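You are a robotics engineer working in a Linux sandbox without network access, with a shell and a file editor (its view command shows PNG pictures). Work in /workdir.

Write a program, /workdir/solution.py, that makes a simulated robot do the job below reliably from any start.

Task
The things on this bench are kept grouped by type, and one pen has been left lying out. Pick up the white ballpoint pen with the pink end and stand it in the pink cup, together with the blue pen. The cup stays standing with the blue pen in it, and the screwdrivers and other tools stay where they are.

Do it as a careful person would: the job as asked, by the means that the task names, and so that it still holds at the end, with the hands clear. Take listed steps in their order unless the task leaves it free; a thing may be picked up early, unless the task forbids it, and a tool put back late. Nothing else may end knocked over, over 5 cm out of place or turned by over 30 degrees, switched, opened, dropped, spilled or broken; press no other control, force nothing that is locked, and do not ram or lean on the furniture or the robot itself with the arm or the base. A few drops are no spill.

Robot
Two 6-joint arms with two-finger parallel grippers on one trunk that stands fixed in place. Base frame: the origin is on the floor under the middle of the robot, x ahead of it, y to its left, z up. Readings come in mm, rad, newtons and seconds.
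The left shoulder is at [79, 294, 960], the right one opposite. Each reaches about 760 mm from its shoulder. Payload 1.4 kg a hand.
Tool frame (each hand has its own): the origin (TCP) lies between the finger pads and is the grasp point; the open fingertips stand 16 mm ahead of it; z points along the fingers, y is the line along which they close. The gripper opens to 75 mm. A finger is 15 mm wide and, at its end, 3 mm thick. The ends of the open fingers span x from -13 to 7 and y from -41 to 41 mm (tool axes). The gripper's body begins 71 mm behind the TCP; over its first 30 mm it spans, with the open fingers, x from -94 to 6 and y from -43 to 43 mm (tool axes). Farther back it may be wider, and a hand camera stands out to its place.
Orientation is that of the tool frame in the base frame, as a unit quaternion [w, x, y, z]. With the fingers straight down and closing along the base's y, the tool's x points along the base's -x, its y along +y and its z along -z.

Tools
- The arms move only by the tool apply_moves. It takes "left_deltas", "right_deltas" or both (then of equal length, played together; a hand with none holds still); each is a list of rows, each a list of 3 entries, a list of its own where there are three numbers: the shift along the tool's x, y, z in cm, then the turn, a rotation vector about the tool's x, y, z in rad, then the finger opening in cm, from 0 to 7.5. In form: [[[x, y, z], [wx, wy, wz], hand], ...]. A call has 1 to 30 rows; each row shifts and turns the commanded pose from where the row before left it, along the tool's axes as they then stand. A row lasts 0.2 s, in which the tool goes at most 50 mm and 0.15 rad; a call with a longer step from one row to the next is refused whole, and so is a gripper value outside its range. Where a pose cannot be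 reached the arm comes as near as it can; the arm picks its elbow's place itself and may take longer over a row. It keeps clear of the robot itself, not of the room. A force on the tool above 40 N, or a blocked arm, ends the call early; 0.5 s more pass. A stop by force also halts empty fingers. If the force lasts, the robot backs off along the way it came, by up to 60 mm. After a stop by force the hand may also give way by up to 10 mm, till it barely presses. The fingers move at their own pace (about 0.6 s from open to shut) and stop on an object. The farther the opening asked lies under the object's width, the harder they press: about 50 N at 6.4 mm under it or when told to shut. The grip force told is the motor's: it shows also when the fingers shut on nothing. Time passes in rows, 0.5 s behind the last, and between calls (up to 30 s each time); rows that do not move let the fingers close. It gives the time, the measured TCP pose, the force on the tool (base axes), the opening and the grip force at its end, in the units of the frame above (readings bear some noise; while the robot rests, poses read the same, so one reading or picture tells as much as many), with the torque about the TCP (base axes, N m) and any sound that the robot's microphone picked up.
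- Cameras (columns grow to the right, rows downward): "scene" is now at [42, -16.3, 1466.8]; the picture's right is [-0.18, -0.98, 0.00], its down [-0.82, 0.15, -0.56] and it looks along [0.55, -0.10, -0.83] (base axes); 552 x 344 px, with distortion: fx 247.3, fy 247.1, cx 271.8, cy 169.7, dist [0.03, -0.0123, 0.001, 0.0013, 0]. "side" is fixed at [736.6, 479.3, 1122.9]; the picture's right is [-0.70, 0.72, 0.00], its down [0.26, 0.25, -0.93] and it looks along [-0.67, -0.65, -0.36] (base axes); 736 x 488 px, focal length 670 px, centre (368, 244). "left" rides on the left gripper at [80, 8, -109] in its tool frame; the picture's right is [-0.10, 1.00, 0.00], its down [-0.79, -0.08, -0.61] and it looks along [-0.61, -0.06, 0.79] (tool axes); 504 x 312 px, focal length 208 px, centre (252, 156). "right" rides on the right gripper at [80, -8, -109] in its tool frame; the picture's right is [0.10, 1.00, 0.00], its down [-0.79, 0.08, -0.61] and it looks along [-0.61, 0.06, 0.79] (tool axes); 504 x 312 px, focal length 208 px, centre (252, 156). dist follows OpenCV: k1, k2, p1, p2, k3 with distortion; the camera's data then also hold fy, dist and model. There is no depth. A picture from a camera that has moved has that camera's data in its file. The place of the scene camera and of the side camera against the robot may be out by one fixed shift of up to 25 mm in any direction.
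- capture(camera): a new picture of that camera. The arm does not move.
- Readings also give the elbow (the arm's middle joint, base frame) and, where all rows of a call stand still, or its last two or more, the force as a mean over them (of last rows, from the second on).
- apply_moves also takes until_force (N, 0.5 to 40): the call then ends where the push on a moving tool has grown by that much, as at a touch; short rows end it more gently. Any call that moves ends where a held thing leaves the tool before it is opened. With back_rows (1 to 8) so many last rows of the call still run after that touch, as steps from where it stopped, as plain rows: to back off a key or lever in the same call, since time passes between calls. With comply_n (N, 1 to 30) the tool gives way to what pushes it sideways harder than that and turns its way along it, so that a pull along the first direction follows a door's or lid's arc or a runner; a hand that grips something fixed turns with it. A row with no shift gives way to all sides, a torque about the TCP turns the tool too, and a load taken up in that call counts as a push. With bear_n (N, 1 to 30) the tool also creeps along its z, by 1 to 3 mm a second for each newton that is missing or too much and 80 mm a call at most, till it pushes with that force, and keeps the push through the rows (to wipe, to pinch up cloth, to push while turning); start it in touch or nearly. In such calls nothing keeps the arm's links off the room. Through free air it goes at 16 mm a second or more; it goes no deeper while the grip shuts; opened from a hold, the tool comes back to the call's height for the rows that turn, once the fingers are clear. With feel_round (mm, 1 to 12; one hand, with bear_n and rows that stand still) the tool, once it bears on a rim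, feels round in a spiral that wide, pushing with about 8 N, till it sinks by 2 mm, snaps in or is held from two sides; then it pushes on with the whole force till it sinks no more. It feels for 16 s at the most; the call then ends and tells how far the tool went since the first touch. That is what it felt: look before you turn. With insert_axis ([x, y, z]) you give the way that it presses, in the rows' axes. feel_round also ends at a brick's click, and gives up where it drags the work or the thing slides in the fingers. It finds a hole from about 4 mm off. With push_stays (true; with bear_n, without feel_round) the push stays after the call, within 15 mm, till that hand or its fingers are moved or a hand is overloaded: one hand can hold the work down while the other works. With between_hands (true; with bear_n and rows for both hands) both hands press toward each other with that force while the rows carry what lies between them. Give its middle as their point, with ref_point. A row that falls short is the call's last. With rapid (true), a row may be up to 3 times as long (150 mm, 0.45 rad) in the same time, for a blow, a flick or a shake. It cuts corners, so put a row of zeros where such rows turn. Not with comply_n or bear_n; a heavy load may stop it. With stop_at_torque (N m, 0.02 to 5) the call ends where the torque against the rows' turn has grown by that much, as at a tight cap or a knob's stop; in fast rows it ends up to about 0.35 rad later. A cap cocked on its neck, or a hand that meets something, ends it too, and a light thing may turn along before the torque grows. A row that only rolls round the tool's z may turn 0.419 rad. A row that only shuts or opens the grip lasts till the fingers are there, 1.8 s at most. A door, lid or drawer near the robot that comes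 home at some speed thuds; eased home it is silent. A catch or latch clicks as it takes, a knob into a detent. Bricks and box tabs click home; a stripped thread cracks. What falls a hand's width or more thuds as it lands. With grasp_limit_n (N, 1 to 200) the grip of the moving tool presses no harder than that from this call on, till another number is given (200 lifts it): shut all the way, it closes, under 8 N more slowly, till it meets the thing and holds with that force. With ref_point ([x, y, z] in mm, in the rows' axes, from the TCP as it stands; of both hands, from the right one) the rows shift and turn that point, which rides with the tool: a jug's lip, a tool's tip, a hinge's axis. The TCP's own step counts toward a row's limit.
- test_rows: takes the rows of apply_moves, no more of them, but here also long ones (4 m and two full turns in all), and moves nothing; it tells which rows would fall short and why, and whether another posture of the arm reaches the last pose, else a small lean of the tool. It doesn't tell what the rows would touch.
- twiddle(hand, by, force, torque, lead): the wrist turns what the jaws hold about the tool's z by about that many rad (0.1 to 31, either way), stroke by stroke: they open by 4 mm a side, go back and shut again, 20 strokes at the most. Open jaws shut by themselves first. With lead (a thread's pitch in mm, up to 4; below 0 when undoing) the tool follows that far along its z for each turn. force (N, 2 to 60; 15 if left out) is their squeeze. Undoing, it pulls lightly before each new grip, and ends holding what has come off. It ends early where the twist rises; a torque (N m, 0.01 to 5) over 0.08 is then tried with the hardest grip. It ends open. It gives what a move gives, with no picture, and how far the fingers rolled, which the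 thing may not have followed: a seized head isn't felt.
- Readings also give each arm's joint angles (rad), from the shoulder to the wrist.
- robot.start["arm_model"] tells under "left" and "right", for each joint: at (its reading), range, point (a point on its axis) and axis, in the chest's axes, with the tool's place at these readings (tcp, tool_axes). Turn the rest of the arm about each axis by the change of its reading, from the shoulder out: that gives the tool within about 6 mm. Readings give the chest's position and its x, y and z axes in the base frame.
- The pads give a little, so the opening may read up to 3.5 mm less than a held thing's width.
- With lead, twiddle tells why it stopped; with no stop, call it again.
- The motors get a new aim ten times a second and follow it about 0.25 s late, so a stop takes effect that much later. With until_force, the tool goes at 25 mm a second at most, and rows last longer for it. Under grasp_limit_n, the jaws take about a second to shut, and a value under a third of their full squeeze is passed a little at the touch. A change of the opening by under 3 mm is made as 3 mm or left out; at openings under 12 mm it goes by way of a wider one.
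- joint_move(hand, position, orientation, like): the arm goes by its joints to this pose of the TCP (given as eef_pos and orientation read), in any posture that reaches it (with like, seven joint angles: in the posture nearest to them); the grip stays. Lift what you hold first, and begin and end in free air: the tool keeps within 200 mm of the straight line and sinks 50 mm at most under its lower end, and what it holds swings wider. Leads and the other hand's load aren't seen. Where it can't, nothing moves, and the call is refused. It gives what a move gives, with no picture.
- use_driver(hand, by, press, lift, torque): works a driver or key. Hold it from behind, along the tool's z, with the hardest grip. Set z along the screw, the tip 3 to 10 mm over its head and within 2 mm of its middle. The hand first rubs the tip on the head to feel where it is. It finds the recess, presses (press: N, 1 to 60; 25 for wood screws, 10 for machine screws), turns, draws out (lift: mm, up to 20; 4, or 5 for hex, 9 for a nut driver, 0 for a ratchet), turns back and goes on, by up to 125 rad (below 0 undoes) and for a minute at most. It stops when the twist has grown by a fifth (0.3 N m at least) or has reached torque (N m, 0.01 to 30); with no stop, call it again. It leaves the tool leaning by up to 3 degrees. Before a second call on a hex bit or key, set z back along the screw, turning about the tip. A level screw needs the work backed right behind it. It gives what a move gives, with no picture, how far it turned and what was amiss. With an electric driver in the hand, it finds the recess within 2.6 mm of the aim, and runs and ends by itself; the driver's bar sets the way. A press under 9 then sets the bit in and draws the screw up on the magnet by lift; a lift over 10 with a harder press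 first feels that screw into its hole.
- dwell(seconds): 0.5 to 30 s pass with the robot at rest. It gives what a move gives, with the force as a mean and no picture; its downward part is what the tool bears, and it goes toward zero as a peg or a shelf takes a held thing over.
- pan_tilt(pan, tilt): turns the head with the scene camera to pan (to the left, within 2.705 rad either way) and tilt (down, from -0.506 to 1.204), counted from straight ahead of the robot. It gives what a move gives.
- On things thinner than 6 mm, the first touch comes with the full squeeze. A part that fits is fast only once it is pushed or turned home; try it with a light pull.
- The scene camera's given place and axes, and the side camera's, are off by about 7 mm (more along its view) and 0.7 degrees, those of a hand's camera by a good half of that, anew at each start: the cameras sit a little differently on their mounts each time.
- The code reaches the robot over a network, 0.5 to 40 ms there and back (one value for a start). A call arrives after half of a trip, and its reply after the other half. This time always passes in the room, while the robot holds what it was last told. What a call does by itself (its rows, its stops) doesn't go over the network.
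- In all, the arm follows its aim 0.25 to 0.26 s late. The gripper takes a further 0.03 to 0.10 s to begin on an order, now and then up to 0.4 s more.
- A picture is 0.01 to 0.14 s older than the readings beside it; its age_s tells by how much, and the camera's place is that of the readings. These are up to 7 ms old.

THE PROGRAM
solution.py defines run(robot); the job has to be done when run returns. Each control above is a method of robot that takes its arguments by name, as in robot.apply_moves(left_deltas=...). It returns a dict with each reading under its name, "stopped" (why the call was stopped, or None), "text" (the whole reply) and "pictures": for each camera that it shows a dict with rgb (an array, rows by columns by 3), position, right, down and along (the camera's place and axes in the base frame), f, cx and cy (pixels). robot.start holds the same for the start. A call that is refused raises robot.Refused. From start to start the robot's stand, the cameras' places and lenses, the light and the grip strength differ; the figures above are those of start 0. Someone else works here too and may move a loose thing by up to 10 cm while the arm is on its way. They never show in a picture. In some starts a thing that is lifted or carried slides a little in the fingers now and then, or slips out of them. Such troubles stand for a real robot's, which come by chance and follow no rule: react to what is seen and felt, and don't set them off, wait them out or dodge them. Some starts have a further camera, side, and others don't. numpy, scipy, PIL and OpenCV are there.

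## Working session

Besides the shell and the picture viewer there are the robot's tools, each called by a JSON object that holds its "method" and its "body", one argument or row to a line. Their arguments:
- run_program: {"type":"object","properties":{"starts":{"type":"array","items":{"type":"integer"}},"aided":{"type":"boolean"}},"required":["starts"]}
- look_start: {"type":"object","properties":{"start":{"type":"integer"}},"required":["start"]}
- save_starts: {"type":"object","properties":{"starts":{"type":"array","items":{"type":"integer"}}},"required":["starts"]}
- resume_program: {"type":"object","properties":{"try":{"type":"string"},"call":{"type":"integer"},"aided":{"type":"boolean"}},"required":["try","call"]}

Start 0 reads:
time: 0.0
left_eef_pos: [341.1, 199.2, 955.6]
left_orientation: [0.002, 0.0, 1.0, -0.003]
left_ft_force: [0.1, 0.7, 0.7]
left_wrist_torque: [0.0, -0.03, -0.04]
left_opening: 75.0
left_gripper_force: 0.1
left_joint angles: [0.298, 0.258, 0.0, 1.628, 1.25, 1.566, 0.298]
left_elbow: [143.9, 274.0, 1215.0]
right_eef_pos: [258.7, -84.4, 992.2]
right_orientation: [-0.003, -0.004, 1.0, -0.007]
right_ft_force: [-1.1, -0.5, -0.5]
right_wrist_torque: [0.0, -0.01, 0.0]
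right_opening: 75.0
right_gripper_force: 0.1
right_joint angles: [0.731, 0.215, 0.0, 1.539, 1.4, 1.578, 0.721]
right_elbow: [117.0, -249.0, 1218.1]
chest position: [-0.1, -0.0, 960.1]
chest axes: [[1.0, -0.0002, 0.0], [0.0002, 1.0, 0.0], [0.0, 0.0, 1.0]]
head pan, tilt: [-0.183, 0.977]
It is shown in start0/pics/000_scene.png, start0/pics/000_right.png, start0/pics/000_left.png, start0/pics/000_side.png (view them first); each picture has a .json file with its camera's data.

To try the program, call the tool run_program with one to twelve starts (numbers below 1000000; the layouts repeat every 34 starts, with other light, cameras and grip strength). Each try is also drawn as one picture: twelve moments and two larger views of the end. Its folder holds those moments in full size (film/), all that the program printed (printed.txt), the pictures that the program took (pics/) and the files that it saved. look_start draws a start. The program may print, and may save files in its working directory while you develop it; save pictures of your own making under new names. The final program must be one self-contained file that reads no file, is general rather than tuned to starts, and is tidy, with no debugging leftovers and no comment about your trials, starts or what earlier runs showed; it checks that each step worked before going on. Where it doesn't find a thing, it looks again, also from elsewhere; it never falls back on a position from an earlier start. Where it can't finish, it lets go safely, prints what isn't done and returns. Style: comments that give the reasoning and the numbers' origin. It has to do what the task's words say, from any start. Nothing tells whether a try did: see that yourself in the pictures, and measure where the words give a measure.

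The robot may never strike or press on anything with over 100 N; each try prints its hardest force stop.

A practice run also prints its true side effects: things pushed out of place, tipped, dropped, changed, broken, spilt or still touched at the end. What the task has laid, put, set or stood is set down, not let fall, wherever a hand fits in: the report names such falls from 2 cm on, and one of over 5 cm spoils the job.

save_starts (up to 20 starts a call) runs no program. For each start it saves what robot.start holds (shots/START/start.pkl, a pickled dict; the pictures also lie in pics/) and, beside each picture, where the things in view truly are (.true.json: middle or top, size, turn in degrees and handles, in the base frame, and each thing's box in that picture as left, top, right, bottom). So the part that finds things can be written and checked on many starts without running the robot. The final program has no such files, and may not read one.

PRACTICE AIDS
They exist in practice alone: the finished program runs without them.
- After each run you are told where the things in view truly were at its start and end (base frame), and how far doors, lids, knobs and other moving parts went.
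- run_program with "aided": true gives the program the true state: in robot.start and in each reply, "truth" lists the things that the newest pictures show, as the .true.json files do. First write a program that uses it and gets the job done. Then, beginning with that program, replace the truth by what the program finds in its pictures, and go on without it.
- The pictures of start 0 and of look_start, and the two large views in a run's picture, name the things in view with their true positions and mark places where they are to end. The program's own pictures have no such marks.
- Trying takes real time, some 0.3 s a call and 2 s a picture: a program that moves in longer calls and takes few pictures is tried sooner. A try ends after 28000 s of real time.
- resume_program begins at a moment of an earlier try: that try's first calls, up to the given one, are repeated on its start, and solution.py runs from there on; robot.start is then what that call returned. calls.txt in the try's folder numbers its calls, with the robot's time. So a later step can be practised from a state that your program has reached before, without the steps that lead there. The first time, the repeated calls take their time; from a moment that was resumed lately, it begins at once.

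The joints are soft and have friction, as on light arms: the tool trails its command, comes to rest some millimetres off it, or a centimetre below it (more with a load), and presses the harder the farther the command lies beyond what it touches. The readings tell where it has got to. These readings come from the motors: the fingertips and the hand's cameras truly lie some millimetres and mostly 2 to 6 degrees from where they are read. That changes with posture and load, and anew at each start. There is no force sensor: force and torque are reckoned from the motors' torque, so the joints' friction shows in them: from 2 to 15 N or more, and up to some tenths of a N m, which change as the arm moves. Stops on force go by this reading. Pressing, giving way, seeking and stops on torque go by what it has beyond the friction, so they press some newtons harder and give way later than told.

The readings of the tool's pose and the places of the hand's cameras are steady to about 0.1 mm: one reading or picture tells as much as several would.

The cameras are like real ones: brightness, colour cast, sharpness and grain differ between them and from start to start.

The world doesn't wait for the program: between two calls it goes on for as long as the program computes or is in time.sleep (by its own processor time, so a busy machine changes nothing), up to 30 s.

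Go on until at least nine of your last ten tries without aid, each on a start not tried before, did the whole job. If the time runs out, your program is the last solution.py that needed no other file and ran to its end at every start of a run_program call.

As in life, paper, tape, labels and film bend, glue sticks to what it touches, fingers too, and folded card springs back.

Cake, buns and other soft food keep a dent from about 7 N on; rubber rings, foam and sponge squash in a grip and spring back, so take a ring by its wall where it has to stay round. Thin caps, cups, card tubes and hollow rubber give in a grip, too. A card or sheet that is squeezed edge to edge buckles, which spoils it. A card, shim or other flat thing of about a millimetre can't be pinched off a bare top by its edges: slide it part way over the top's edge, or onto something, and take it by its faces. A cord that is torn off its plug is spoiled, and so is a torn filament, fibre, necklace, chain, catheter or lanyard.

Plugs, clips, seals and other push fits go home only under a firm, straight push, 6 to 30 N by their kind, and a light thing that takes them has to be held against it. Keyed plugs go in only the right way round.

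```bash
cd /workdir; ls -laR . | head -50; cat start0/pics/*.json; nproc; python3 -V; pip list 2>/dev/null
```

```text
.:
total 16
drwxr-xr-x  4 agent agent 4096 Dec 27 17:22 .
drwxr-xr-x 22 root  root  4096 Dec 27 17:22 ..
drwxr-xr-x  2 agent agent 4096 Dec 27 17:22 pics
drwxr-xr-x  3 agent agent 4096 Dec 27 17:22 start0

./pics:
total 8
drwxr-xr-x 2 agent agent 4096 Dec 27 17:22 .
drwxr-xr-x 4 agent agent 4096 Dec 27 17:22 ..

./start0:
total 12
drwxr-xr-x 3 agent agent 4096 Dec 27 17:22 .
drwxr-xr-x 4 agent agent 4096 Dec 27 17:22 ..
drwxr-xr-x 2 agent agent 4096 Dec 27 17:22 pics

./start0/pics:
total 1288
drwxr-xr-x 2 agent agent   4096 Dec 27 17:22 .
drwxr-xr-x 3 agent agent   4096 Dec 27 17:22 ..
-rw-r--r-- 1 agent agent    197 Jan  1  1970 000_left.json
-rw-r--r-- 1 agent agent 250274 Jan  1  1970 000_left.png
-rw-r--r-- 1 agent agent    194 Jan  1  1970 000_right.json
-rw-r--r-- 1 agent agent 280701 Jan  1  1970 000_right.png
-rw-r--r-- 1 agent agent    270 Jan  1  1970 000_scene.json
-rw-r--r-- 1 agent agent 261868 Jan  1  1970 000_scene.png
-rw-r--r-- 1 agent agent    196 Jan  1  1970 000_side.json
-rw-r--r-- 1 agent agent 494603 Jan  1  1970 000_side.png
{"position": [260.5, 207.5, 1064.8], "right": [0.0976, 0.9952, -0.0056], "down": [0.785, -0.0735, 0.6151], "along": [0.6117, -0.0644, -0.7884], "f": 208.0, "cx": 252.0, "cy": 156.0, "age_s": 0.092}{"position": [179.5, -91.5, 1101.4], "right": [-0.107, 0.9942, -0.0126], "down": [0.7891, 0.0926, 0.6073], "along": [0.6049, 0.055, -0.7944], "f": 208.0, "cx": 252.0, "cy": 156.0, "age_s": 0.08}{"position": [42.0, -16.3, 1466.8], "right": [-0.182, -0.9833, 0.0], "down": [-0.8156, 0.1509, -0.5585], "along": [0.5492, -0.1016, -0.8295], "f": 247.3, "cx": 271.8, "cy": 169.7, "fy": 247.1, "dist": [0.03, -0.0123, 0.001,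 0.0013, 0], "model": "radial", "age_s": 0.094}{"position": [736.6, 479.3, 1122.9], "right": [-0.6983, 0.7158, 0.0], "down": [0.2602, 0.2539, -0.9316], "along": [-0.6668, -0.6506, -0.3636], "f": 670.4, "cx": 368.0, "cy": 244.0, "age_s": 0.081}2
Python 3.13.15
```

View /workdir/start0/pics/000_scene.png

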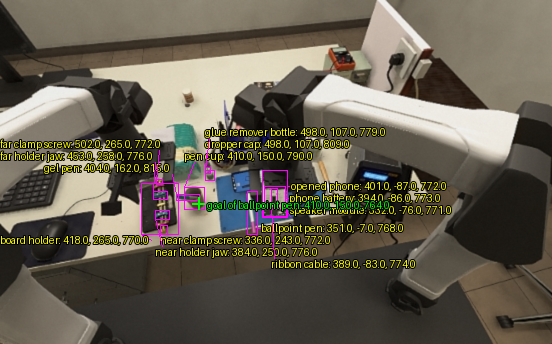

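View /workdir/start0/pics/000_right.png

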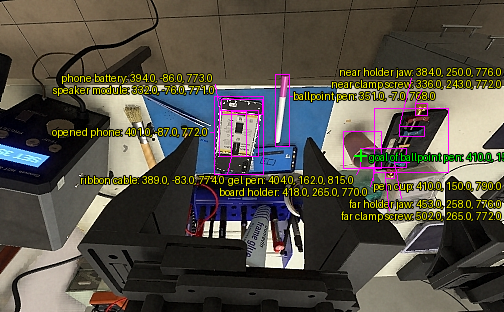

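View /workdir/start0/pics/000_left.png

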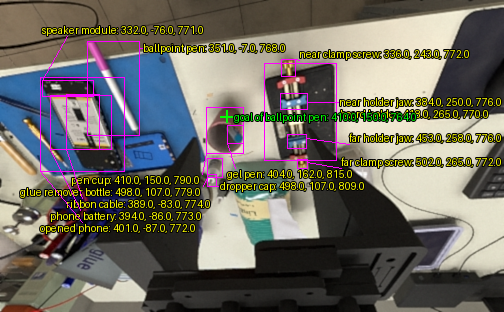

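View /workdir/start0/pics/000_side.png

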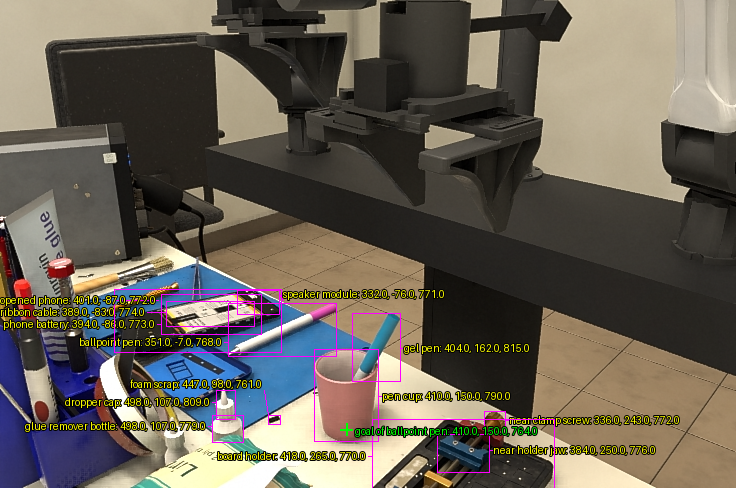

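{"method": "save_starts", "body": {
  "starts": [0,1,2,3,4,5,6,7,8,9,10,11,12,13,14,15,16,17,18,19]
}}

```text
shots/0: start.pkl, pics/000_scene.true.json, pics/000_right.true.json, pics/000_left.true.json, pics/000_side.true.json
shots/1: start.pkl, pics/000_scene.true.json, pics/000_right.true.json, pics/000_left.true.json, pics/000_side.true.json
shots/2: start.pkl, pics/000_scene.true.json, pics/000_right.true.json, pics/000_left.true.json, pics/000_side.true.json
shots/3: start.pkl, pics/000_scene.true.json, pics/000_right.true.json, pics/000_left.true.json, pics/000_side.true.json
shots/4: start.pkl, pics/000_scene.true.json, pics/000_right.true.json, pics/000_left.true.json, pics/000_side.true.json
shots/5: start.pkl, pics/000_scene.true.json, pics/000_right.true.json, pics/000_left.true.json, pics/000_side.true.json
shots/6: start.pkl, pics/000_scene.true.json, pics/000_right.true.json, pics/000_left.true.json, pics/000_side.true.json
shots/7: start.pkl, pics/000_scene.true.json, pics/000_right.true.json, pics/000_left.true.json, pics/000_side.true.json
shots/8: start.pkl, pics/000_scene.true.json, pics/000_right.true.json, pics/000_left.true.json, pics/000_side.true.json
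shots/9: start.pkl, pics/000_scene.true.json, pics/000_right.true.json, pics/000_left.true.json, pics/000_side.true.json
shots/10: start.pkl, pics/000_scene.true.json, pics/000_right.true.json, pics/000_left.true.json, pics/000_side.true.json
shots/11: start.pkl, pics/000_scene.true.json, pics/000_right.true.json, pics/000_left.true.json, pics/000_side.true.json
shots/12: start.pkl, pics/000_scene.true.json, pics/000_right.true.json, pics/000_left.true.json, pics/000_side.true.json
shots/13: start.pkl, pics/000_scene.true.json, pics/000_right.true.json, pics/000_left.true.json, pics/000_side.true.json
shots/14: start.pkl, pics/000_scene.true.json, pics/000_right.true.json, pics/000_left.true.json, pics/000_side.true.json
shots/15: start.pkl, pics/000_scene.true.json, pics/000_right.true.json, pics/000_left.true.json, pics/000_side.true.json
shots/16: start.pkl, pics/000_scene.true.json, pics/000_right.true.json, pics/000_left.true.json, pics/000_side.true.json
shots/17: start.pkl, pics/000_scene.true.json, pics/000_right.true.json, pics/000_left.true.json, pics/000_side.true.json
shots/18: start.pkl, pics/000_scene.true.json, pics/000_right.true.json, pics/000_left.true.json, pics/000_side.true.json
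shots/19: start.pkl, pics/000_scene.true.json, pics/000_right.true.json, pics/000_left.true.json, pics/000_side.true.json
```

{"method": "save_starts", "body": {
  "starts": [20,21,22,23,24,25,26,27,28,29,30,31,32,33,34,35,36,37,38,39]
}}

```text
shots/20: start.pkl, pics/000_scene.true.json, pics/000_right.true.json, pics/000_left.true.json, pics/000_side.true.json
shots/21: start.pkl, pics/000_scene.true.json, pics/000_right.true.json, pics/000_left.true.json, pics/000_side.true.json
shots/22: start.pkl, pics/000_scene.true.json, pics/000_right.true.json, pics/000_left.true.json, pics/000_side.true.json
shots/23: start.pkl, pics/000_scene.true.json, pics/000_right.true.json, pics/000_left.true.json, pics/000_side.true.json
shots/24: start.pkl, pics/000_scene.true.json, pics/000_right.true.json, pics/000_left.true.json, pics/000_side.true.json
shots/25: start.pkl, pics/000_scene.true.json, pics/000_right.true.json, pics/000_left.true.json, pics/000_side.true.json
shots/26: start.pkl, pics/000_scene.true.json, pics/000_right.true.json, pics/000_left.true.json, pics/000_side.true.json
shots/27: start.pkl, pics/000_scene.true.json, pics/000_right.true.json, pics/000_left.true.json, pics/000_side.true.json
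shots/28: start.pkl, pics/000_scene.true.json, pics/000_right.true.json, pics/000_left.true.json, pics/000_side.true.json
shots/29: start.pkl, pics/000_scene.true.json, pics/000_right.true.json, pics/000_left.true.json, pics/000_side.true.json
shots/30: start.pkl, pics/000_scene.true.json, pics/000_right.true.json, pics/000_left.true.json, pics/000_side.true.json
shots/31: start.pkl, pics/000_scene.true.json, pics/000_right.true.json, pics/000_left.true.json, pics/000_side.true.json
shots/32: start.pkl, pics/000_scene.true.json, pics/000_right.true.json, pics/000_left.true.json, pics/000_side.true.json
shots/33: start.pkl, pics/000_scene.true.json, pics/000_right.true.json, pics/000_left.true.json, pics/000_side.true.json
shots/34: start.pkl, pics/000_scene.true.json, pics/000_right.true.json, pics/000_left.true.json, pics/000_side.true.json
shots/35: start.pkl, pics/000_scene.true.json, pics/000_right.true.json, pics/000_left.true.json, pics/000_side.true.json
shots/36: start.pkl, pics/000_scene.true.json, pics/000_right.true.json, pics/000_left.true.json, pics/000_side.true.json
shots/37: start.pkl, pics/000_scene.true.json, pics/000_right.true.json, pics/000_left.true.json, pics/000_side.true.json
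shots/38: start.pkl, pics/000_scene.true.json, pics/000_right.true.json, pics/000_left.true.json, pics/000_side.true.json
shots/39: start.pkl, pics/000_scene.true.json, pics/000_right.true.json, pics/000_left.true.json, pics/000_side.true.json
```

```bash
cd /workdir; ls shots/0 shots/0/pics; cat shots/0/pics/000_side.true.json; echo; python3 -c "
import pickle
d=pickle.load(open('shots/0/start.pkl','rb'))
for k,v in d.items():
    if k=='pictures':
        for c,p in v.items(): print(c,{a:(b if a!='rgb' else b.shape) for a,b in p.items()})
    else: print(k,':',v)
"; python3 -c "import cv2,scipy,numpy;print(cv2.__version__,scipy.__version__,numpy.__version__)"; python3 -c "import matplotlib"
```

```text
shots/0:
pics
start.pkl

shots/0/pics:
000_left.json
000_left.png
000_left.true.json
000_right.json
000_right.png
000_right.true.json
000_scene.json
000_scene.png
000_scene.true.json
000_side.json
000_side.png
000_side.true.json
{"time_s": 0.0, "things": [{"name": "ballpoint pen", "centre": [351.0, -7.0, 768.0], "size": [11.0, 11.0, 140.0], "yaw": -90.0, "tilt": 90, "foot_top_z": [763.0, 774.0], "box": [228, 303, 336, 356]}, {"name": "cup", "top": [410.0, 150.0, 764.0], "size": [27.0, 27.0], "yaw": -90.0}, {"name": "gel pen", "centre": [404.0, 162.0, 815.0], "size": [10.0, 10.0, 112.0], "yaw": -96.0, "tilt": 27, "foot_top_z": [762.0, 868.0], "box": [352, 313, 400, 381]}, {"name": "near clamp screw", "centre": [336.0, 243.0, 772.0], "handles": [[333.0, 243.0, 772.0]], "moves": "turns", "axis": [0.99, 0.13, 0.0], "pivot": [348.0, 245.0, 772.0], "now": -0.0, "shut_open": [-3240.0, 3240.0], "box": [484, 411, 505, 433]}, {"name": "pen cup", "centre": [410.0, 150.0, 790.0], "size": [51.0, 50.0, 60.0], "yaw": -90.0, "tilt": 0, "foot_top_z": [760.0, 820.0], "box": [314, 349, 378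, 441]}, {"name": "near holder jaw", "centre": [384.0, 250.0, 776.0], "moves": "slides", "axis": [0.99, 0.13, 0.0], "now": 0.0, "shut_open": [-18.0, 18.0], "box": [437, 434, 489, 472]}, {"name": "board holder", "centre": [418.0, 265.0, 770.0], "size": [95.0, 143.0, 20.0], "yaw": -83.0, "tilt": 0, "foot_top_z": [760.0, 780.0], "box": [372, 419, 554, 488]}, {"name": "far holder jaw", "centre": [453.0, 258.0, 776.0], "moves": "slides", "axis": [-0.99, -0.13, 0.0], "now": 0.0, "shut_open": [-18.0, 18.0]}, {"name": "speaker module", "centre": [332.0, -76.0, 771.0], "size": [70.0, 18.0, 2.0], "yaw": -99.0, "tilt": 4, "foot_top_z": [768.0, 773.0], "box": [237, 290, 279, 314]}, {"name": "dropper cap", "centre": [498.0, 107.0, 809.0], "size": [14.0, 13.0, 21.0], "yaw": -90.0, "tilt": 0, "foot_top_z": [798.0, 819.0], "box": [216, 390, 235, 419]}, {"name": "foam scrap", "centre": [447.0, 98.0, 761.0], "size": [7.0, 11.0, 2.0], "yaw": -90.0, "tilt": 0, "foot_top_z": [760.0, 762.0], "box": [268, 415, 280, 424]}, {"name": "far clamp screw", "centre": [502.0, 265.0, 772.0], "handles": [[505.0, 265.0, 772.0]], "moves": "turns", "axis": [-0.99, -0.13, 0.0], "pivot": [490.0, 263.0, 772.0], "now": 0.0, "shut_open": [-3240.0, 3240.0]}, {"name": "glue remover bottle", "centre": [498.0, 107.0, 779.0], "size": [23.0, 23.0, 38.0], "yaw": -90.0, "tilt": 0, "foot_top_z": [760.0, 798.0], "box": [212, 415, 243, 442]}, {"name": "ribbon cable", "centre": [389.0, -83.0, 774.0], "size": [14.0, 110.0, 3.0], "yaw": -99.0, "tilt": 4, "foot_top_z": [769.0, 779.0], "box": [166, 301, 254, 326]}, {"name": "phone battery", "centre": [394.0, -86.0, 773.0], "size": [63.0, 100.0, 4.0], "yaw": -99.0, "tilt": 4, "foot_top_z": [767.0, 779.0], "box": [161, 294, 261, 334]}, {"name": "opened phone", "centre": [401.0, -87.0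, 772.0], "size": [75.0, 162.0, 7.0], "yaw": -99.0, "tilt": 4, "foot_top_z": [763.0, 781.0], "box": [114, 289, 281, 352]}]}
stopped : None
text : time: 0.0
left_eef_pos: [341.1, 199.2, 955.6]
left_orientation: [0.002, 0.0, 1.0, -0.003]
left_ft_force: [0.1, 0.7, 0.7]
left_wrist_torque: [0.0, -0.03, -0.04]
left_opening: 75.0
left_gripper_force: 0.1
left_joint angles: [0.298, 0.258, 0.0, 1.628, 1.25, 1.566, 0.298]
left_elbow: [143.9, 274.0, 1215.0]
right_eef_pos: [258.7, -84.4, 992.2]
right_orientation: [-0.003, -0.004, 1.0, -0.007]
right_ft_force: [-1.1, -0.5, -0.5]
right_wrist_torque: [0.0, -0.01, 0.0]
right_opening: 75.0
right_gripper_force: 0.1
right_joint angles: [0.731, 0.215, 0.0, 1.539, 1.4, 1.578, 0.721]
right_elbow: [117.0, -249.0, 1218.1]
chest position: [-0.1, -0.0, 960.1]
chest axes: [[1.0, -0.0002, 0.0], [0.0002, 1.0, 0.0], [0.0, 0.0, 1.0]]
head pan, tilt: [-0.183, 0.977]
time : 0.0
left_eef_pos : [341.1, 199.2, 955.6]
left_orientation : [0.002, 0.0, 1.0, -0.003]
left_ft_force : [0.1, 0.7, 0.7]
left_wrist_torque : [0.0, -0.03, -0.04]
left_opening : 75.0
left_gripper_force : 0.1
left_joint angles : [0.298, 0.258, 0.0, 1.628, 1.25, 1.566, 0.298]
left_elbow : [143.9, 274.0, 1215.0]
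right_eef_pos : [258.7, -84.4, 992.2]
right_orientation : [-0.003, -0.004, 1.0, -0.007]
right_ft_force : [-1.1, -0.5, -0.5]
right_wrist_torque : [0.0, -0.01, 0.0]
right_opening : 75.0
right_gripper_force : 0.1
right_joint angles : [0.731, 0.215, 0.0, 1.539, 1.4, 1.578, 0.721]
right_elbow : [117.0, -249.0, 1218.1]
chest position : [-0.1, -0.0, 960.1]
chest axes : [[1.0, -0.0002, 0.0], [0.0002, 1.0, 0.0], [0.0, 0.0, 1.0]]
head pan, tilt : [-0.183, 0.977]
scene {'position': array([  42. ,  -16.3, 1466.8]), 'right': array([-0.182 , -0.9833,  0.    ]), 'down': array([-0.8156,  0.1509, -0.5585]), 'along': array([ 0.5492, -0.1016, -0.8295]), 'f': 247.3, 'cx': 271.8, 'cy': 169.7, 'fy': 247.1, 'dist': array([ 0.03  , -0.0123,  0.001 ,  0.0013,  0.    ]), 'model': 'radial', 'age_s': 0.094, 'rgb': (344, 552, 3)}
right {'position': array([ 179.5,  -91.5, 1101.4]), 'right': array([-0.107 ,  0.9942, -0.0126]), 'down': array([0.7891, 0.0926, 0.6073]), 'along': array([ 0.6049,  0.055 , -0.7944]), 'f': 208.0, 'cx': 252.0, 'cy': 156.0, 'age_s': 0.08, 'rgb': (312, 504, 3)}
left {'position': array([ 260.5,  207.5, 1064.8]), 'right': array([ 0.0976,  0.9952, -0.0056]), 'down': array([ 0.785 , -0.0735,  0.6151]), 'along': array([ 0.6117, -0.0644, -0.7884]), 'f': 208.0, 'cx': 252.0, 'cy': 156.0, 'age_s': 0.092, 'rgb': (312, 504, 3)}
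side {'position': array([ 736.6,  479.3, 1122.9]), 'right': array([-0.6983,  0.7158,  0.    ]), 'down': array([ 0.2602,  0.2539, -0.9316]), 'along': array([-0.6668, -0.6506, -0.3636]), 'f': 670.4, 'cx': 368.0, 'cy': 244.0, 'age_s': 0.081, 'rgb': (488, 736, 3)}
arm_model : {'left': {'at': [0.29863, 0.25813, 0.0, 1.62909, 1.24913, 1.56556, 0.29828], 'range': [[-2.58309, 3.01942], [-1.53589, 2.05949], [0.0, 0.0], [0.03491, 3.05433], [-1.53589, 1.53589], [0.03491, 3.10669], [-2.05949, 2.05949]], 'point': [[60.0, 300.0, -40.9], [79.1, 294.1, 0.0], [79.1, 294.1, 0.0], [143.5, 274.3, 255.3], [383.9, 200.3, 236.0], [422.0, 188.6, 162.2], [384.4, 200.0, 126.7]], 'axis': [[0.0, 0.0, -1.0], [0.2941, 0.9558, 0.0], [0.0, 0.0, 0.0], [0.2941, 0.9558, 0.0], [0.2941, 0.9558, 0.0], [0.9558, -0.2941, 0.0051], [-0.0034, 0.0065, 1.0]], 'slides': [False, False, False, False, False, False, False], 'tcp': [340.8, 199.1, -4.4], 'tool_axes': [[-1.0, 0.0003, -0.0034], [0.0003, 1.0, -0.0065], [0.0034, -0.0065, -1.0]]}, 'right': {'at': [0.73094, 0.21468, 0.0, 1.53903, 1.40063, 1.5783, 0.72152], 'range': [[-2.58309, 3.01942], [-1.53589, 2.05949], [0.0, 0.0], [0.03491, 3.05433], [-1.53589, 1.53589], [0.03491, 3.10669], [-2.05949, 2.05949]], 'point': [[60.0, -300.0, -40.9], [74.9, -286.6, 0.0], [74.9, -286.6, 0.0], [116.8, -249.1, 257.9], [304.3, -81.0, 272.4], [333.0, -55.3, 197.9], [303.4, -82.1, 163.1]], 'axis': [[0.0, 0.0, 1.0], [-0.6676, 0.7446, 0.0], [0.0, 0.0, 0.0], [-0.6676, 0.7446, 0.0], [-0.6676, 0.7446, 0.0], [-0.7445, -0.6675, 0.0128], [-0.0045, -0.0141, -0.9999]], 'slides': [False, False, False, False, False, False, False], 'tcp': [258.8, -84.4, 32.3], 'tool_axes': [[-0.9999, -0.0094, 0.0046], [-0.0095, 0.9999, -0.0141], [-0.0045, -0.0141, -0.9999]]}}
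4.12.0 1.16.1 2.3.5Traceback (most recent call last):
  File "<string>", line 1, in <module>
    import matplotlib
ModuleNotFoundError: No module named 'matplotlib'
```

```bash
cd /workdir; cat > tr.py <<'E'
import json,pickle,glob,sys
def truth(s):
    T={}
    for f in glob.glob(f'shots/{s}/pics/*.true.json'):
        for t in json.load(open(f))['things']:
            T.setdefault(t['name'],t)
    return T
def start(s): return pickle.load(open(f'shots/{s}/start.pkl','rb'))
if __name__=='__main__':
  for s in range(40):
    T=truth(s);d=start(s)
    p=T.get('ballpoint pen');c=T.get('pen cup');g=T.get('gel pen')
    print(s,'pen',p['centre'],p['size'],p['yaw'],p['tilt'],p['foot_top_z'],'cup',c['centre'],c['size'],'gel',g and (g['centre'],g['yaw'],g['tilt'],g['size'][2]), 'side' in d['pictures'])
  for s in range(40):
    d=start(s);print(s,d['left_eef_pos'],d['right_eef_pos'],d['chest position'],d['head pan, tilt'],d['pictures']['left']['f'],d['pictures']['left']['rgb'].shape,d['pictures']['scene']['f'],d['pictures']['scene']['rgb'].shape,list(d['pictures']))
E
python3 tr.py
```

```text
0 pen [351.0, -7.0, 768.0] [11.0, 11.0, 140.0] -90.0 90 [763.0, 774.0] cup [410.0, 150.0, 790.0] [51.0, 50.0, 60.0] gel ([404.0, 162.0, 815.0], -96.0, 27, 112.0) True
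1 pen [351.0, -107.0, 768.0] [11.0, 11.0, 140.0] -90.0 90 [763.0, 774.0] cup [410.0, 50.0, 790.0] [51.0, 50.0, 60.0] gel ([404.0, 62.0, 815.0], -96.0, 27, 112.0) True
2 pen [301.0, -57.0, 768.0] [11.0, 11.0, 140.0] -90.0 90 [763.0, 774.0] cup [360.0, 100.0, 790.0] [51.0, 50.0, 60.0] gel ([354.0, 113.0, 815.0], -96.0, 27, 112.0) True
3 pen [351.0, -7.0, 768.0] [11.0, 11.0, 140.0] -90.0 90 [763.0, 774.0] cup [410.0, 150.0, 790.0] [51.0, 50.0, 60.0] gel ([404.0, 162.0, 815.0], -96.0, 27, 112.0) True
4 pen [351.0, -107.0, 768.0] [11.0, 11.0, 140.0] -90.0 90 [763.0, 774.0] cup [410.0, 50.0, 790.0] [51.0, 50.0, 60.0] gel ([404.0, 62.0, 815.0], -96.0, 27, 112.0) True
5 pen [301.0, -57.0, 768.0] [11.0, 11.0, 140.0] -90.0 90 [763.0, 774.0] cup [360.0, 100.0, 790.0] [51.0, 50.0, 60.0] gel ([354.0, 113.0, 815.0], -96.0, 27, 112.0) TrueTraceback (most recent call last):
  File "/workdir/tr.py", line 13, in <module>
    print(s,'pen',p['centre'],p['size'],p['yaw'],p['tilt'],p['foot_top_z'],'cup',c['centre'],c['size'],'gel',g and (g['centre'],g['yaw'],g['tilt'],g['size'][2]), 'side' in d['pictures'])
                                                                                 ~^^^^^^^^^^
TypeError: 'NoneType' object is not subscriptable
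```

```bash
cd /workdir; cat > tr.py <<'E'
import json,pickle,glob,sys
def truth(s):
    T={}
    for f in glob.glob(f'shots/{s}/pics/*.true.json'):
        for t in json.load(open(f))['things']:
            T.setdefault(t['name'],t)
    return T
def start(s): return pickle.load(open(f'shots/{s}/start.pkl','rb'))
if __name__=='__main__':
  for s in range(40):
    T=truth(s);d=start(s)
    p=T.get('ballpoint pen');c=T.get('pen cup');g=T.get('gel pen')
    print(s,'pen',p and (p['centre'],p['size'],p['yaw'],p['tilt'],p['foot_top_z']),'cup',c and (c['centre'],c['size']),'gel',g and (g['centre'],g['yaw'],g['tilt'],g['size'][2]), 'side' in d['pictures'])
  for s in range(40):
    d=start(s);print(s,d['left_eef_pos'],d['right_eef_pos'],d['chest position'],d['head pan, tilt'],d['pictures']['left']['f'],d['pictures']['left']['rgb'].shape,d['pictures']['scene']['f'],d['pictures']['scene']['rgb'].shape,list(d['pictures']))
E
python3 tr.py
```

```text
0 pen ([351.0, -7.0, 768.0], [11.0, 11.0, 140.0], -90.0, 90, [763.0, 774.0]) cup ([410.0, 150.0, 790.0], [51.0, 50.0, 60.0]) gel ([404.0, 162.0, 815.0], -96.0, 27, 112.0) True
1 pen ([351.0, -107.0, 768.0], [11.0, 11.0, 140.0], -90.0, 90, [763.0, 774.0]) cup ([410.0, 50.0, 790.0], [51.0, 50.0, 60.0]) gel ([404.0, 62.0, 815.0], -96.0, 27, 112.0) True
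2 pen ([301.0, -57.0, 768.0], [11.0, 11.0, 140.0], -90.0, 90, [763.0, 774.0]) cup ([360.0, 100.0, 790.0], [51.0, 50.0, 60.0]) gel ([354.0, 113.0, 815.0], -96.0, 27, 112.0) True
3 pen ([351.0, -7.0, 768.0], [11.0, 11.0, 140.0], -90.0, 90, [763.0, 774.0]) cup ([410.0, 150.0, 790.0], [51.0, 50.0, 60.0]) gel ([404.0, 162.0, 815.0], -96.0, 27, 112.0) True
4 pen ([351.0, -107.0, 768.0], [11.0, 11.0, 140.0], -90.0, 90, [763.0, 774.0]) cup ([410.0, 50.0, 790.0], [51.0, 50.0, 60.0]) gel ([404.0, 62.0, 815.0], -96.0, 27, 112.0) True
5 pen ([301.0, -57.0, 768.0], [11.0, 11.0, 140.0], -90.0, 90, [763.0, 774.0]) cup ([360.0, 100.0, 790.0], [51.0, 50.0, 60.0]) gel ([354.0, 113.0, 815.0], -96.0, 27, 112.0) True
6 pen ([351.0, -107.0, 768.0], [11.0, 11.0, 140.0], -90.0, 90, [763.0, 774.0]) cup None gel ([404.0, 62.0, 815.0], -96.0, 27, 112.0) True
7 pen ([301.0, -57.0, 768.0], [11.0, 11.0, 140.0], -90.0, 90, [763.0, 774.0]) cup ([360.0, 100.0, 790.0], [51.0, 50.0, 60.0]) gel ([354.0, 113.0, 815.0], -96.0, 27, 112.0) True
8 pen ([351.0, -107.0, 768.0], [11.0, 11.0, 140.0], -90.0, 90, [763.0, 774.0]) cup ([410.0, 50.0, 790.0], [51.0, 50.0, 60.0]) gel ([404.0, 62.0, 815.0], -96.0, 27, 112.0) True
9 pen ([301.0, -57.0, 768.0], [11.0, 11.0, 140.0], -90.0, 90, [763.0, 774.0]) cup ([360.0, 100.0, 790.0], [51.0, 50.0, 60.0]) gel ([354.0, 113.0, 815.0], -96.0, 27, 112.0) True
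10 pen ([351.0, -107.0, 768.0], [11.0, 11.0, 140.0], -90.0, 90, [763.0, 774.0]) cup None gel ([404.0, 62.0, 815.0], -96.0, 27, 112.0) True
11 pen ([301.0, -57.0, 768.0], [11.0, 11.0, 140.0], -90.0, 90, [763.0, 774.0]) cup None gel ([354.0, 113.0, 815.0], -96.0, 27, 112.0) True
12 pen ([351.0, -107.0, 768.0], [11.0, 11.0, 140.0], -90.0, 90, [763.0, 774.0]) cup ([410.0, 50.0, 790.0], [51.0, 50.0, 60.0]) gel ([404.0, 62.0, 815.0], -96.0, 27, 112.0) True
13 pen ([301.0, -57.0, 768.0], [11.0, 11.0, 140.0], -90.0, 90, [763.0, 774.0]) cup ([360.0, 100.0, 790.0], [51.0, 50.0, 60.0]) gel ([354.0, 113.0, 815.0], -96.0, 27, 112.0) True
14 pen ([301.0, -57.0, 768.0], [11.0, 11.0, 140.0], -90.0, 90, [763.0, 774.0]) cup ([360.0, 100.0, 790.0], [51.0, 50.0, 60.0]) gel ([354.0, 113.0, 815.0], -96.0, 27, 112.0) True
15 pen ([301.0, -57.0, 768.0], [11.0, 11.0, 140.0], -90.0, 90, [763.0, 774.0]) cup ([360.0, 100.0, 790.0], [51.0, 50.0, 60.0]) gel ([354.0, 113.0, 815.0], -96.0, 27, 112.0) True
16 pen ([301.0, -57.0, 768.0], [11.0, 11.0, 140.0], -90.0, 90, [763.0, 774.0]) cup None gel ([354.0, 113.0, 815.0], -96.0, 27, 112.0) True
17 pen ([301.0, -57.0, 768.0], [11.0, 11.0, 140.0], -90.0, 90, [763.0, 774.0]) cup ([360.0, 100.0, 790.0], [51.0, 50.0, 60.0]) gel ([354.0, 113.0, 815.0], -96.0, 27, 112.0) True
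18 pen ([301.0, -57.0, 768.0], [11.0, 11.0, 140.0], -90.0, 90, [763.0, 774.0]) cup None gel ([354.0, 113.0, 815.0], -96.0, 27, 112.0) True
19 pen ([301.0, -57.0, 768.0], [11.0, 11.0, 140.0], -90.0, 90, [763.0, 774.0]) cup None gel ([354.0, 113.0, 815.0], -96.0, 27, 112.0) True
20 pen ([301.0, -57.0, 768.0], [11.0, 11.0, 140.0], -90.0, 90, [763.0, 774.0]) cup ([360.0, 100.0, 790.0], [51.0, 50.0, 60.0]) gel ([354.0, 113.0, 815.0], -96.0, 27, 112.0) True
21 pen ([301.0, -57.0, 768.0], [11.0, 11.0, 140.0], -90.0, 90, [763.0, 774.0]) cup ([360.0, 100.0, 790.0], [51.0, 50.0, 60.0]) gel ([354.0, 113.0, 815.0], -96.0, 27, 112.0) True
22 pen ([301.0, -57.0, 768.0], [11.0, 11.0, 140.0], -90.0, 90, [763.0, 774.0]) cup ([360.0, 100.0, 790.0], [51.0, 50.0, 60.0]) gel ([354.0, 113.0, 815.0], -96.0, 27, 112.0) True
23 pen ([301.0, -57.0, 768.0], [11.0, 11.0, 140.0], -90.0, 90, [763.0, 774.0]) cup ([360.0, 100.0, 790.0], [51.0, 50.0, 60.0]) gel ([354.0, 113.0, 815.0], -96.0, 27, 112.0) True
24 pen ([301.0, -57.0, 768.0], [11.0, 11.0, 140.0], -90.0, 90, [763.0, 774.0]) cup ([360.0, 100.0, 790.0], [51.0, 50.0, 60.0]) gel ([354.0, 113.0, 815.0], -96.0, 27, 112.0) True
25 pen ([301.0, -57.0, 768.0], [11.0, 11.0, 140.0], -90.0, 90, [763.0, 774.0]) cup ([360.0, 100.0, 790.0], [51.0, 50.0, 60.0]) gel ([354.0, 113.0, 815.0], -96.0, 27, 112.0) True
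26 pen ([301.0, -57.0, 768.0], [11.0, 11.0, 140.0], -90.0, 90, [763.0, 774.0]) cup ([360.0, 100.0, 790.0], [51.0, 50.0, 60.0]) gel ([354.0, 113.0, 815.0], -96.0, 27, 112.0) True
27 pen ([301.0, -57.0, 768.0], [11.0, 11.0, 140.0], -90.0, 90, [763.0, 774.0]) cup ([360.0, 100.0, 790.0], [51.0, 50.0, 60.0]) gel ([354.0, 113.0, 815.0], -96.0, 27, 112.0) True
28 pen ([301.0, -57.0, 768.0], [11.0, 11.0, 140.0], -90.0, 90, [763.0, 774.0]) cup ([360.0, 100.0, 790.0], [51.0, 50.0, 60.0]) gel ([354.0, 113.0, 815.0], -96.0, 27, 112.0) True
29 pen ([301.0, -57.0, 768.0], [11.0, 11.0, 140.0], -90.0, 90, [763.0, 774.0]) cup ([360.0, 100.0, 790.0], [51.0, 50.0, 60.0]) gel ([354.0, 113.0, 815.0], -96.0, 27, 112.0) True
30 pen ([301.0, -57.0, 768.0], [11.0, 11.0, 140.0], -90.0, 90, [763.0, 774.0]) cup ([360.0, 100.0, 790.0], [51.0, 50.0, 60.0]) gel ([354.0, 113.0, 815.0], -96.0, 27, 112.0) True
31 pen ([301.0, -57.0, 768.0], [11.0, 11.0, 140.0], -90.0, 90, [763.0, 774.0]) cup ([360.0, 100.0, 790.0], [51.0, 50.0, 60.0]) gel ([354.0, 113.0, 815.0], -96.0, 27, 112.0) True
32 pen ([301.0, -57.0, 768.0], [11.0, 11.0, 140.0], -90.0, 90, [763.0, 774.0]) cup ([360.0, 100.0, 790.0], [51.0, 50.0, 60.0]) gel ([354.0, 113.0, 815.0], -96.0, 27, 112.0) True
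33 pen ([301.0, -57.0, 768.0], [11.0, 11.0, 140.0], -90.0, 90, [763.0, 774.0]) cup ([360.0, 100.0, 790.0], [51.0, 50.0, 60.0]) gel ([354.0, 113.0, 815.0], -96.0, 27, 112.0) True
34 pen ([351.0, -7.0, 768.0], [11.0, 11.0, 140.0], -90.0, 90, [763.0, 774.0]) cup ([410.0, 150.0, 790.0], [51.0, 50.0, 60.0]) gel ([404.0, 162.0, 815.0], -96.0, 27, 112.0) True
35 pen ([351.0, -107.0, 768.0], [11.0, 11.0, 140.0], -90.0, 90, [763.0, 774.0]) cup ([410.0, 50.0, 790.0], [51.0, 50.0, 60.0]) gel ([404.0, 62.0, 815.0], -96.0, 27, 112.0) True
36 pen ([301.0, -57.0, 768.0], [11.0, 11.0, 140.0], -90.0, 90, [763.0, 774.0]) cup None gel ([354.0, 113.0, 815.0], -96.0, 27, 112.0) True
37 pen ([351.0, -7.0, 768.0], [11.0, 11.0, 140.0], -90.0, 90, [763.0, 774.0]) cup ([410.0, 150.0, 790.0], [51.0, 50.0, 60.0]) gel ([404.0, 162.0, 815.0], -96.0, 27, 112.0) True
38 pen ([351.0, -107.0, 768.0], [11.0, 11.0, 140.0], -90.0, 90, [763.0, 774.0]) cup None gel ([404.0, 62.0, 815.0], -96.0, 27, 112.0) True
39 pen ([301.0, -57.0, 768.0], [11.0, 11.0, 140.0], -90.0, 90, [763.0, 774.0]) cup ([360.0, 100.0, 790.0], [51.0, 50.0, 60.0]) gel ([354.0, 113.0, 815.0], -96.0, 27, 112.0) True
0 [341.1, 199.2, 955.6] [258.7, -84.4, 992.2] [-0.1, -0.0, 960.1] [-0.183, 0.977] 208.0 (312, 504, 3) 247.3 (344, 552, 3) ['scene', 'right', 'left', 'side']
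1 [310.9, 126.0, 955.4] [351.9, -176.8, 955.6] [-0.1, 0.1, 959.9] [0.319, 1.025] 208.0 (312, 504, 3) 242.4 (344, 552, 3) ['scene', 'right', 'left', 'side']
2 [295.7, 154.8, 977.6] [309.7, -121.7, 955.8] [0.2, 0.2, 959.9] [-0.084, 1.133] 208.0 (312, 504, 3) 273.9 (344, 552, 3) ['scene', 'right', 'left', 'side']
3 [345.1, 189.9, 955.2] [322.4, -82.6, 954.0] [-0.1, -0.0, 959.9] [0.07, 0.965] 208.0 (312, 504, 3) 238.8 (344, 552, 3) ['scene', 'right', 'left', 'side']
4 [317.3, 101.4, 956.3] [351.2, -181.4, 955.6] [-0.1, 0.0, 960.1] [0.216, 1.173] 208.0 (312, 504, 3) 212.0 (344, 552, 3) ['scene', 'right', 'left', 'side']
5 [339.0, 200.8, 955.5] [314.3, -104.2, 981.5] [0.1, -0.1, 960.1] [0.281, 1.086] 208.0 (312, 504, 3) 268.2 (344, 552, 3) ['scene', 'right', 'left', 'side']
6 [315.2, 105.7, 989.2] [351.7, -177.8, 955.7] [0.1, 0.1, 960.0] [-0.515, 1.201] 208.0 (312, 504, 3) 285.3 (344, 552, 3) ['scene', 'right', 'left', 'side']
7 [302.6, 139.5, 1000.5] [313.6, -110.8, 956.0] [0.1, -0.0, 960.1] [0.005, 1.101] 208.0 (312, 504, 3) 230.5 (344, 552, 3) ['scene', 'right', 'left', 'side']
8 [306.4, 130.4, 1001.6] [298.3, -149.1, 989.2] [-0.0, 0.1, 960.1] [-0.239, 0.963] 208.0 (312, 504, 3) 285.0 (344, 552, 3) ['scene', 'right', 'left', 'side']
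9 [355.0, 172.0, 955.7] [258.8, -81.2, 1011.9] [0.0, 0.1, 959.8] [0.569, 1.201] 208.0 (312, 504, 3) 253.4 (344, 552, 3) ['scene', 'right', 'left', 'side']
10 [258.2, 87.5, 997.3] [335.3, -208.7, 988.6] [0.0, 0.1, 959.8] [-0.182, 0.986] 208.0 (312, 504, 3) 284.5 (344, 552, 3) ['scene', 'right', 'left', 'side']
11 [337.7, 206.6, 956.0] [358.1, -166.0, 954.8] [0.1, -0.0, 960.0] [0.581, 1.199] 208.0 (312, 504, 3) 217.0 (344, 552, 3) ['scene', 'right', 'left', 'side']
12 [312.0, 110.3, 957.6] [279.6, -181.0, 1026.3] [0.1, 0.1, 959.9] [-0.127, 1.201] 208.0 (312, 504, 3) 230.1 (344, 552, 3) ['scene', 'right', 'left', 'side']
13 [294.3, 155.9, 984.7] [320.7, -89.9, 955.6] [0.0, 0.2, 960.1] [-0.326, 1.201] 208.0 (312, 504, 3) 270.2 (344, 552, 3) ['scene', 'right', 'left', 'side']
14 [343.9, 192.2, 955.7] [263.0, -69.3, 986.9] [-0.0, -0.2, 960.0] [-0.335, 1.201] 208.0 (312, 504, 3) 282.4 (344, 552, 3) ['scene', 'right', 'left', 'side']
15 [306.1, 137.3, 956.6] [304.7, -135.7, 956.1] [0.1, 0.1, 960.0] [-0.506, 1.201] 208.0 (312, 504, 3) 211.8 (344, 552, 3) ['scene', 'right', 'left', 'side']
16 [286.6, 172.3, 990.6] [304.7, -134.6, 955.8] [0.1, -0.2, 960.0] [0.286, 1.115] 208.0 (312, 504, 3) 244.1 (344, 552, 3) ['scene', 'right', 'left', 'side']
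17 [350.7, 178.4, 955.6] [304.3, -135.1, 1012.9] [-0.2, -0.1, 960.0] [0.253, 1.014] 208.0 (312, 504, 3) 245.3 (344, 552, 3) ['scene', 'right', 'left', 'side']
18 [287.0, 172.4, 998.1] [358.4, -165.0, 955.5] [0.0, -0.0, 960.0] [0.641, 1.148] 208.0 (312, 504, 3) 210.1 (344, 552, 3) ['scene', 'right', 'left', 'side']
19 [293.9, 159.5, 1025.9] [304.9, -135.8, 955.7] [0.2, 0.1, 960.0] [-0.41, 1.201] 208.0 (312, 504, 3) 255.6 (344, 552, 3) ['scene', 'right', 'left', 'side']
20 [309.2, 123.1, 956.0] [317.7, -97.9, 955.7] [-0.1, -0.0, 960.2] [0.489, 1.201] 208.0 (312, 504, 3) 245.6 (344, 552, 3) ['scene', 'right', 'left', 'side']
21 [296.4, 152.7, 977.1] [307.9, -125.7, 1002.5] [-0.0, 0.2, 960.1] [-0.382, 1.201] 208.0 (312, 504, 3) 270.0 (344, 552, 3) ['scene', 'right', 'left', 'side']
22 [304.9, 130.7, 955.3] [305.7, -133.0, 1003.7] [0.2, 0.0, 960.1] [-0.394, 1.201] 208.0 (312, 504, 3) 252.7 (344, 552, 3) ['scene', 'right', 'left', 'side']
23 [248.7, 113.8, 1022.5] [305.2, -134.3, 1008.6] [0.0, -0.1, 960.1] [-0.442, 1.143] 208.0 (312, 504, 3) 217.7 (344, 552, 3) ['scene', 'right', 'left', 'side']
24 [370.1, 220.8, 955.5] [320.4, -82.0, 955.1] [-0.1, 0.1, 960.0] [-0.41, 1.072] 208.0 (312, 504, 3) 244.8 (344, 552, 3) ['scene', 'right', 'left', 'side']
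25 [308.8, 123.3, 981.5] [304.3, -135.2, 955.5] [-0.0, 0.0, 960.0] [0.463, 1.201] 208.0 (312, 504, 3) 282.5 (344, 552, 3) ['scene', 'right', 'left', 'side']
26 [308.4, 122.3, 955.6] [312.3, -114.5, 955.8] [0.0, -0.0, 960.1] [-0.525, 1.098] 208.0 (312, 504, 3) 235.0 (344, 552, 3) ['scene', 'right', 'left', 'side']
27 [373.6, 198.2, 955.8] [259.8, -79.1, 988.3] [-0.1, 0.2, 959.9] [-0.463, 1.079] 208.0 (312, 504, 3) 217.9 (344, 552, 3) ['scene', 'right', 'left', 'side']
28 [305.5, 126.2, 956.0] [306.2, -129.5, 1006.9] [-0.0, 0.1, 960.0] [0.033, 1.201] 208.0 (312, 504, 3) 260.8 (344, 552, 3) ['scene', 'right', 'left', 'side']
29 [307.3, 128.5, 992.3] [302.3, -139.8, 1005.2] [0.0, -0.0, 960.1] [0.309, 1.159] 208.0 (312, 504, 3) 254.6 (344, 552, 3) ['scene', 'right', 'left', 'side']
30 [333.1, 209.9, 955.0] [312.7, -112.9, 955.8] [-0.0, 0.1, 960.1] [-0.112, 1.201] 208.0 (312, 504, 3) 236.9 (344, 552, 3) ['scene', 'right', 'left', 'side']
31 [339.4, 202.9, 955.6] [305.7, -134.8, 955.9] [0.1, 0.2, 959.8] [0.278, 1.098] 208.0 (312, 504, 3) 254.4 (344, 552, 3) ['scene', 'right', 'left', 'side']
32 [346.3, 194.3, 956.1] [305.5, -133.7, 956.1] [0.0, 0.0, 960.1] [0.044, 1.173] 208.0 (312, 504, 3) 255.7 (344, 552, 3) ['scene', 'right', 'left', 'side']
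33 [287.4, 170.1, 988.2] [308.4, -120.9, 955.4] [0.0, 0.0, 959.9] [0.211, 1.201] 208.0 (312, 504, 3) 258.7 (344, 552, 3) ['scene', 'right', 'left', 'side']
34 [314.3, 240.5, 996.7] [268.5, -41.9, 955.5] [-0.1, 0.1, 959.8] [0.14, 1.201] 208.0 (312, 504, 3) 214.7 (344, 552, 3) ['scene', 'right', 'left', 'side']
35 [310.2, 120.1, 981.6] [339.5, -199.0, 955.5] [-0.0, 0.0, 960.1] [0.077, 1.166] 208.0 (312, 504, 3) 223.0 (344, 552, 3) ['scene', 'right', 'left', 'side']
36 [248.8, 110.9, 1019.3] [306.8, -128.5, 955.8] [-0.0, -0.0, 960.1] [-0.171, 1.121] 208.0 (312, 504, 3) 214.5 (344, 552, 3) ['scene', 'right', 'left', 'side']
37 [308.4, 246.1, 981.8] [266.8, -65.6, 996.2] [-0.0, -0.1, 960.0] [0.503, 1.045] 208.0 (312, 504, 3) 230.5 (344, 552, 3) ['scene', 'right', 'left', 'side']
38 [311.9, 123.5, 984.9] [350.0, -184.1, 955.7] [0.2, 0.1, 960.0] [-0.454, 0.908] 208.0 (312, 504, 3) 210.3 (344, 552, 3) ['scene', 'right', 'left', 'side']
39 [286.1, 171.0, 997.4] [255.3, -89.7, 1015.6] [-0.1, -0.1, 960.0] [0.145, 1.201] 208.0 (312, 504, 3) 248.7 (344, 552, 3) ['scene', 'right', 'left', 'side']
```

```bash
cd /workdir; mkdir -p v; cat > mont.py <<'E'
import sys,cv2,numpy as np
def mont(ims,cols,out,scale=1):
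    h=max(i.shape[0] for i in ims);w=max(i.shape[1] for i in ims)
    rows=(len(ims)+cols-1)//cols
    M=np.zeros((rows*h,cols*w,3),np.uint8)
    for k,i in enumerate(ims): M[k//cols*h:k//cols*h+i.shape[0],k%cols*w:k%cols*w+i.shape[1]]=i
    if scale!=1: M=cv2.resize(M,None,fx=scale,fy=scale,interpolation=cv2.INTER_CUBIC if scale>1 else cv2.INTER_AREA)
    cv2.imwrite(out,M)
if __name__=='__main__':
    out,cols,scale=sys.argv[1],int(sys.argv[2]),float(sys.argv[3])
    ims=[]
    for f in sys.argv[4:]:
        i=cv2.imread(f); cv2.putText(i,'/'.join(f.split('/')[-3::2]),(3,12),0,.4,(0,255,255),1); ims.append(i)
    mont(ims,cols,out,scale)
E
python3 mont.py v/a.png 1 2 shots/0/pics/000_side.png
python3 mont.py v/b.png 2 1.7 shots/0/pics/000_{right,left,scene}.png shots/2/pics/000_scene.png
python3 mont.py v/c.png 3 1 shots/{1,2,3,4,5,6,7,8,9,10,11,12}/pics/000_right.png
```

```text
(no output)
```

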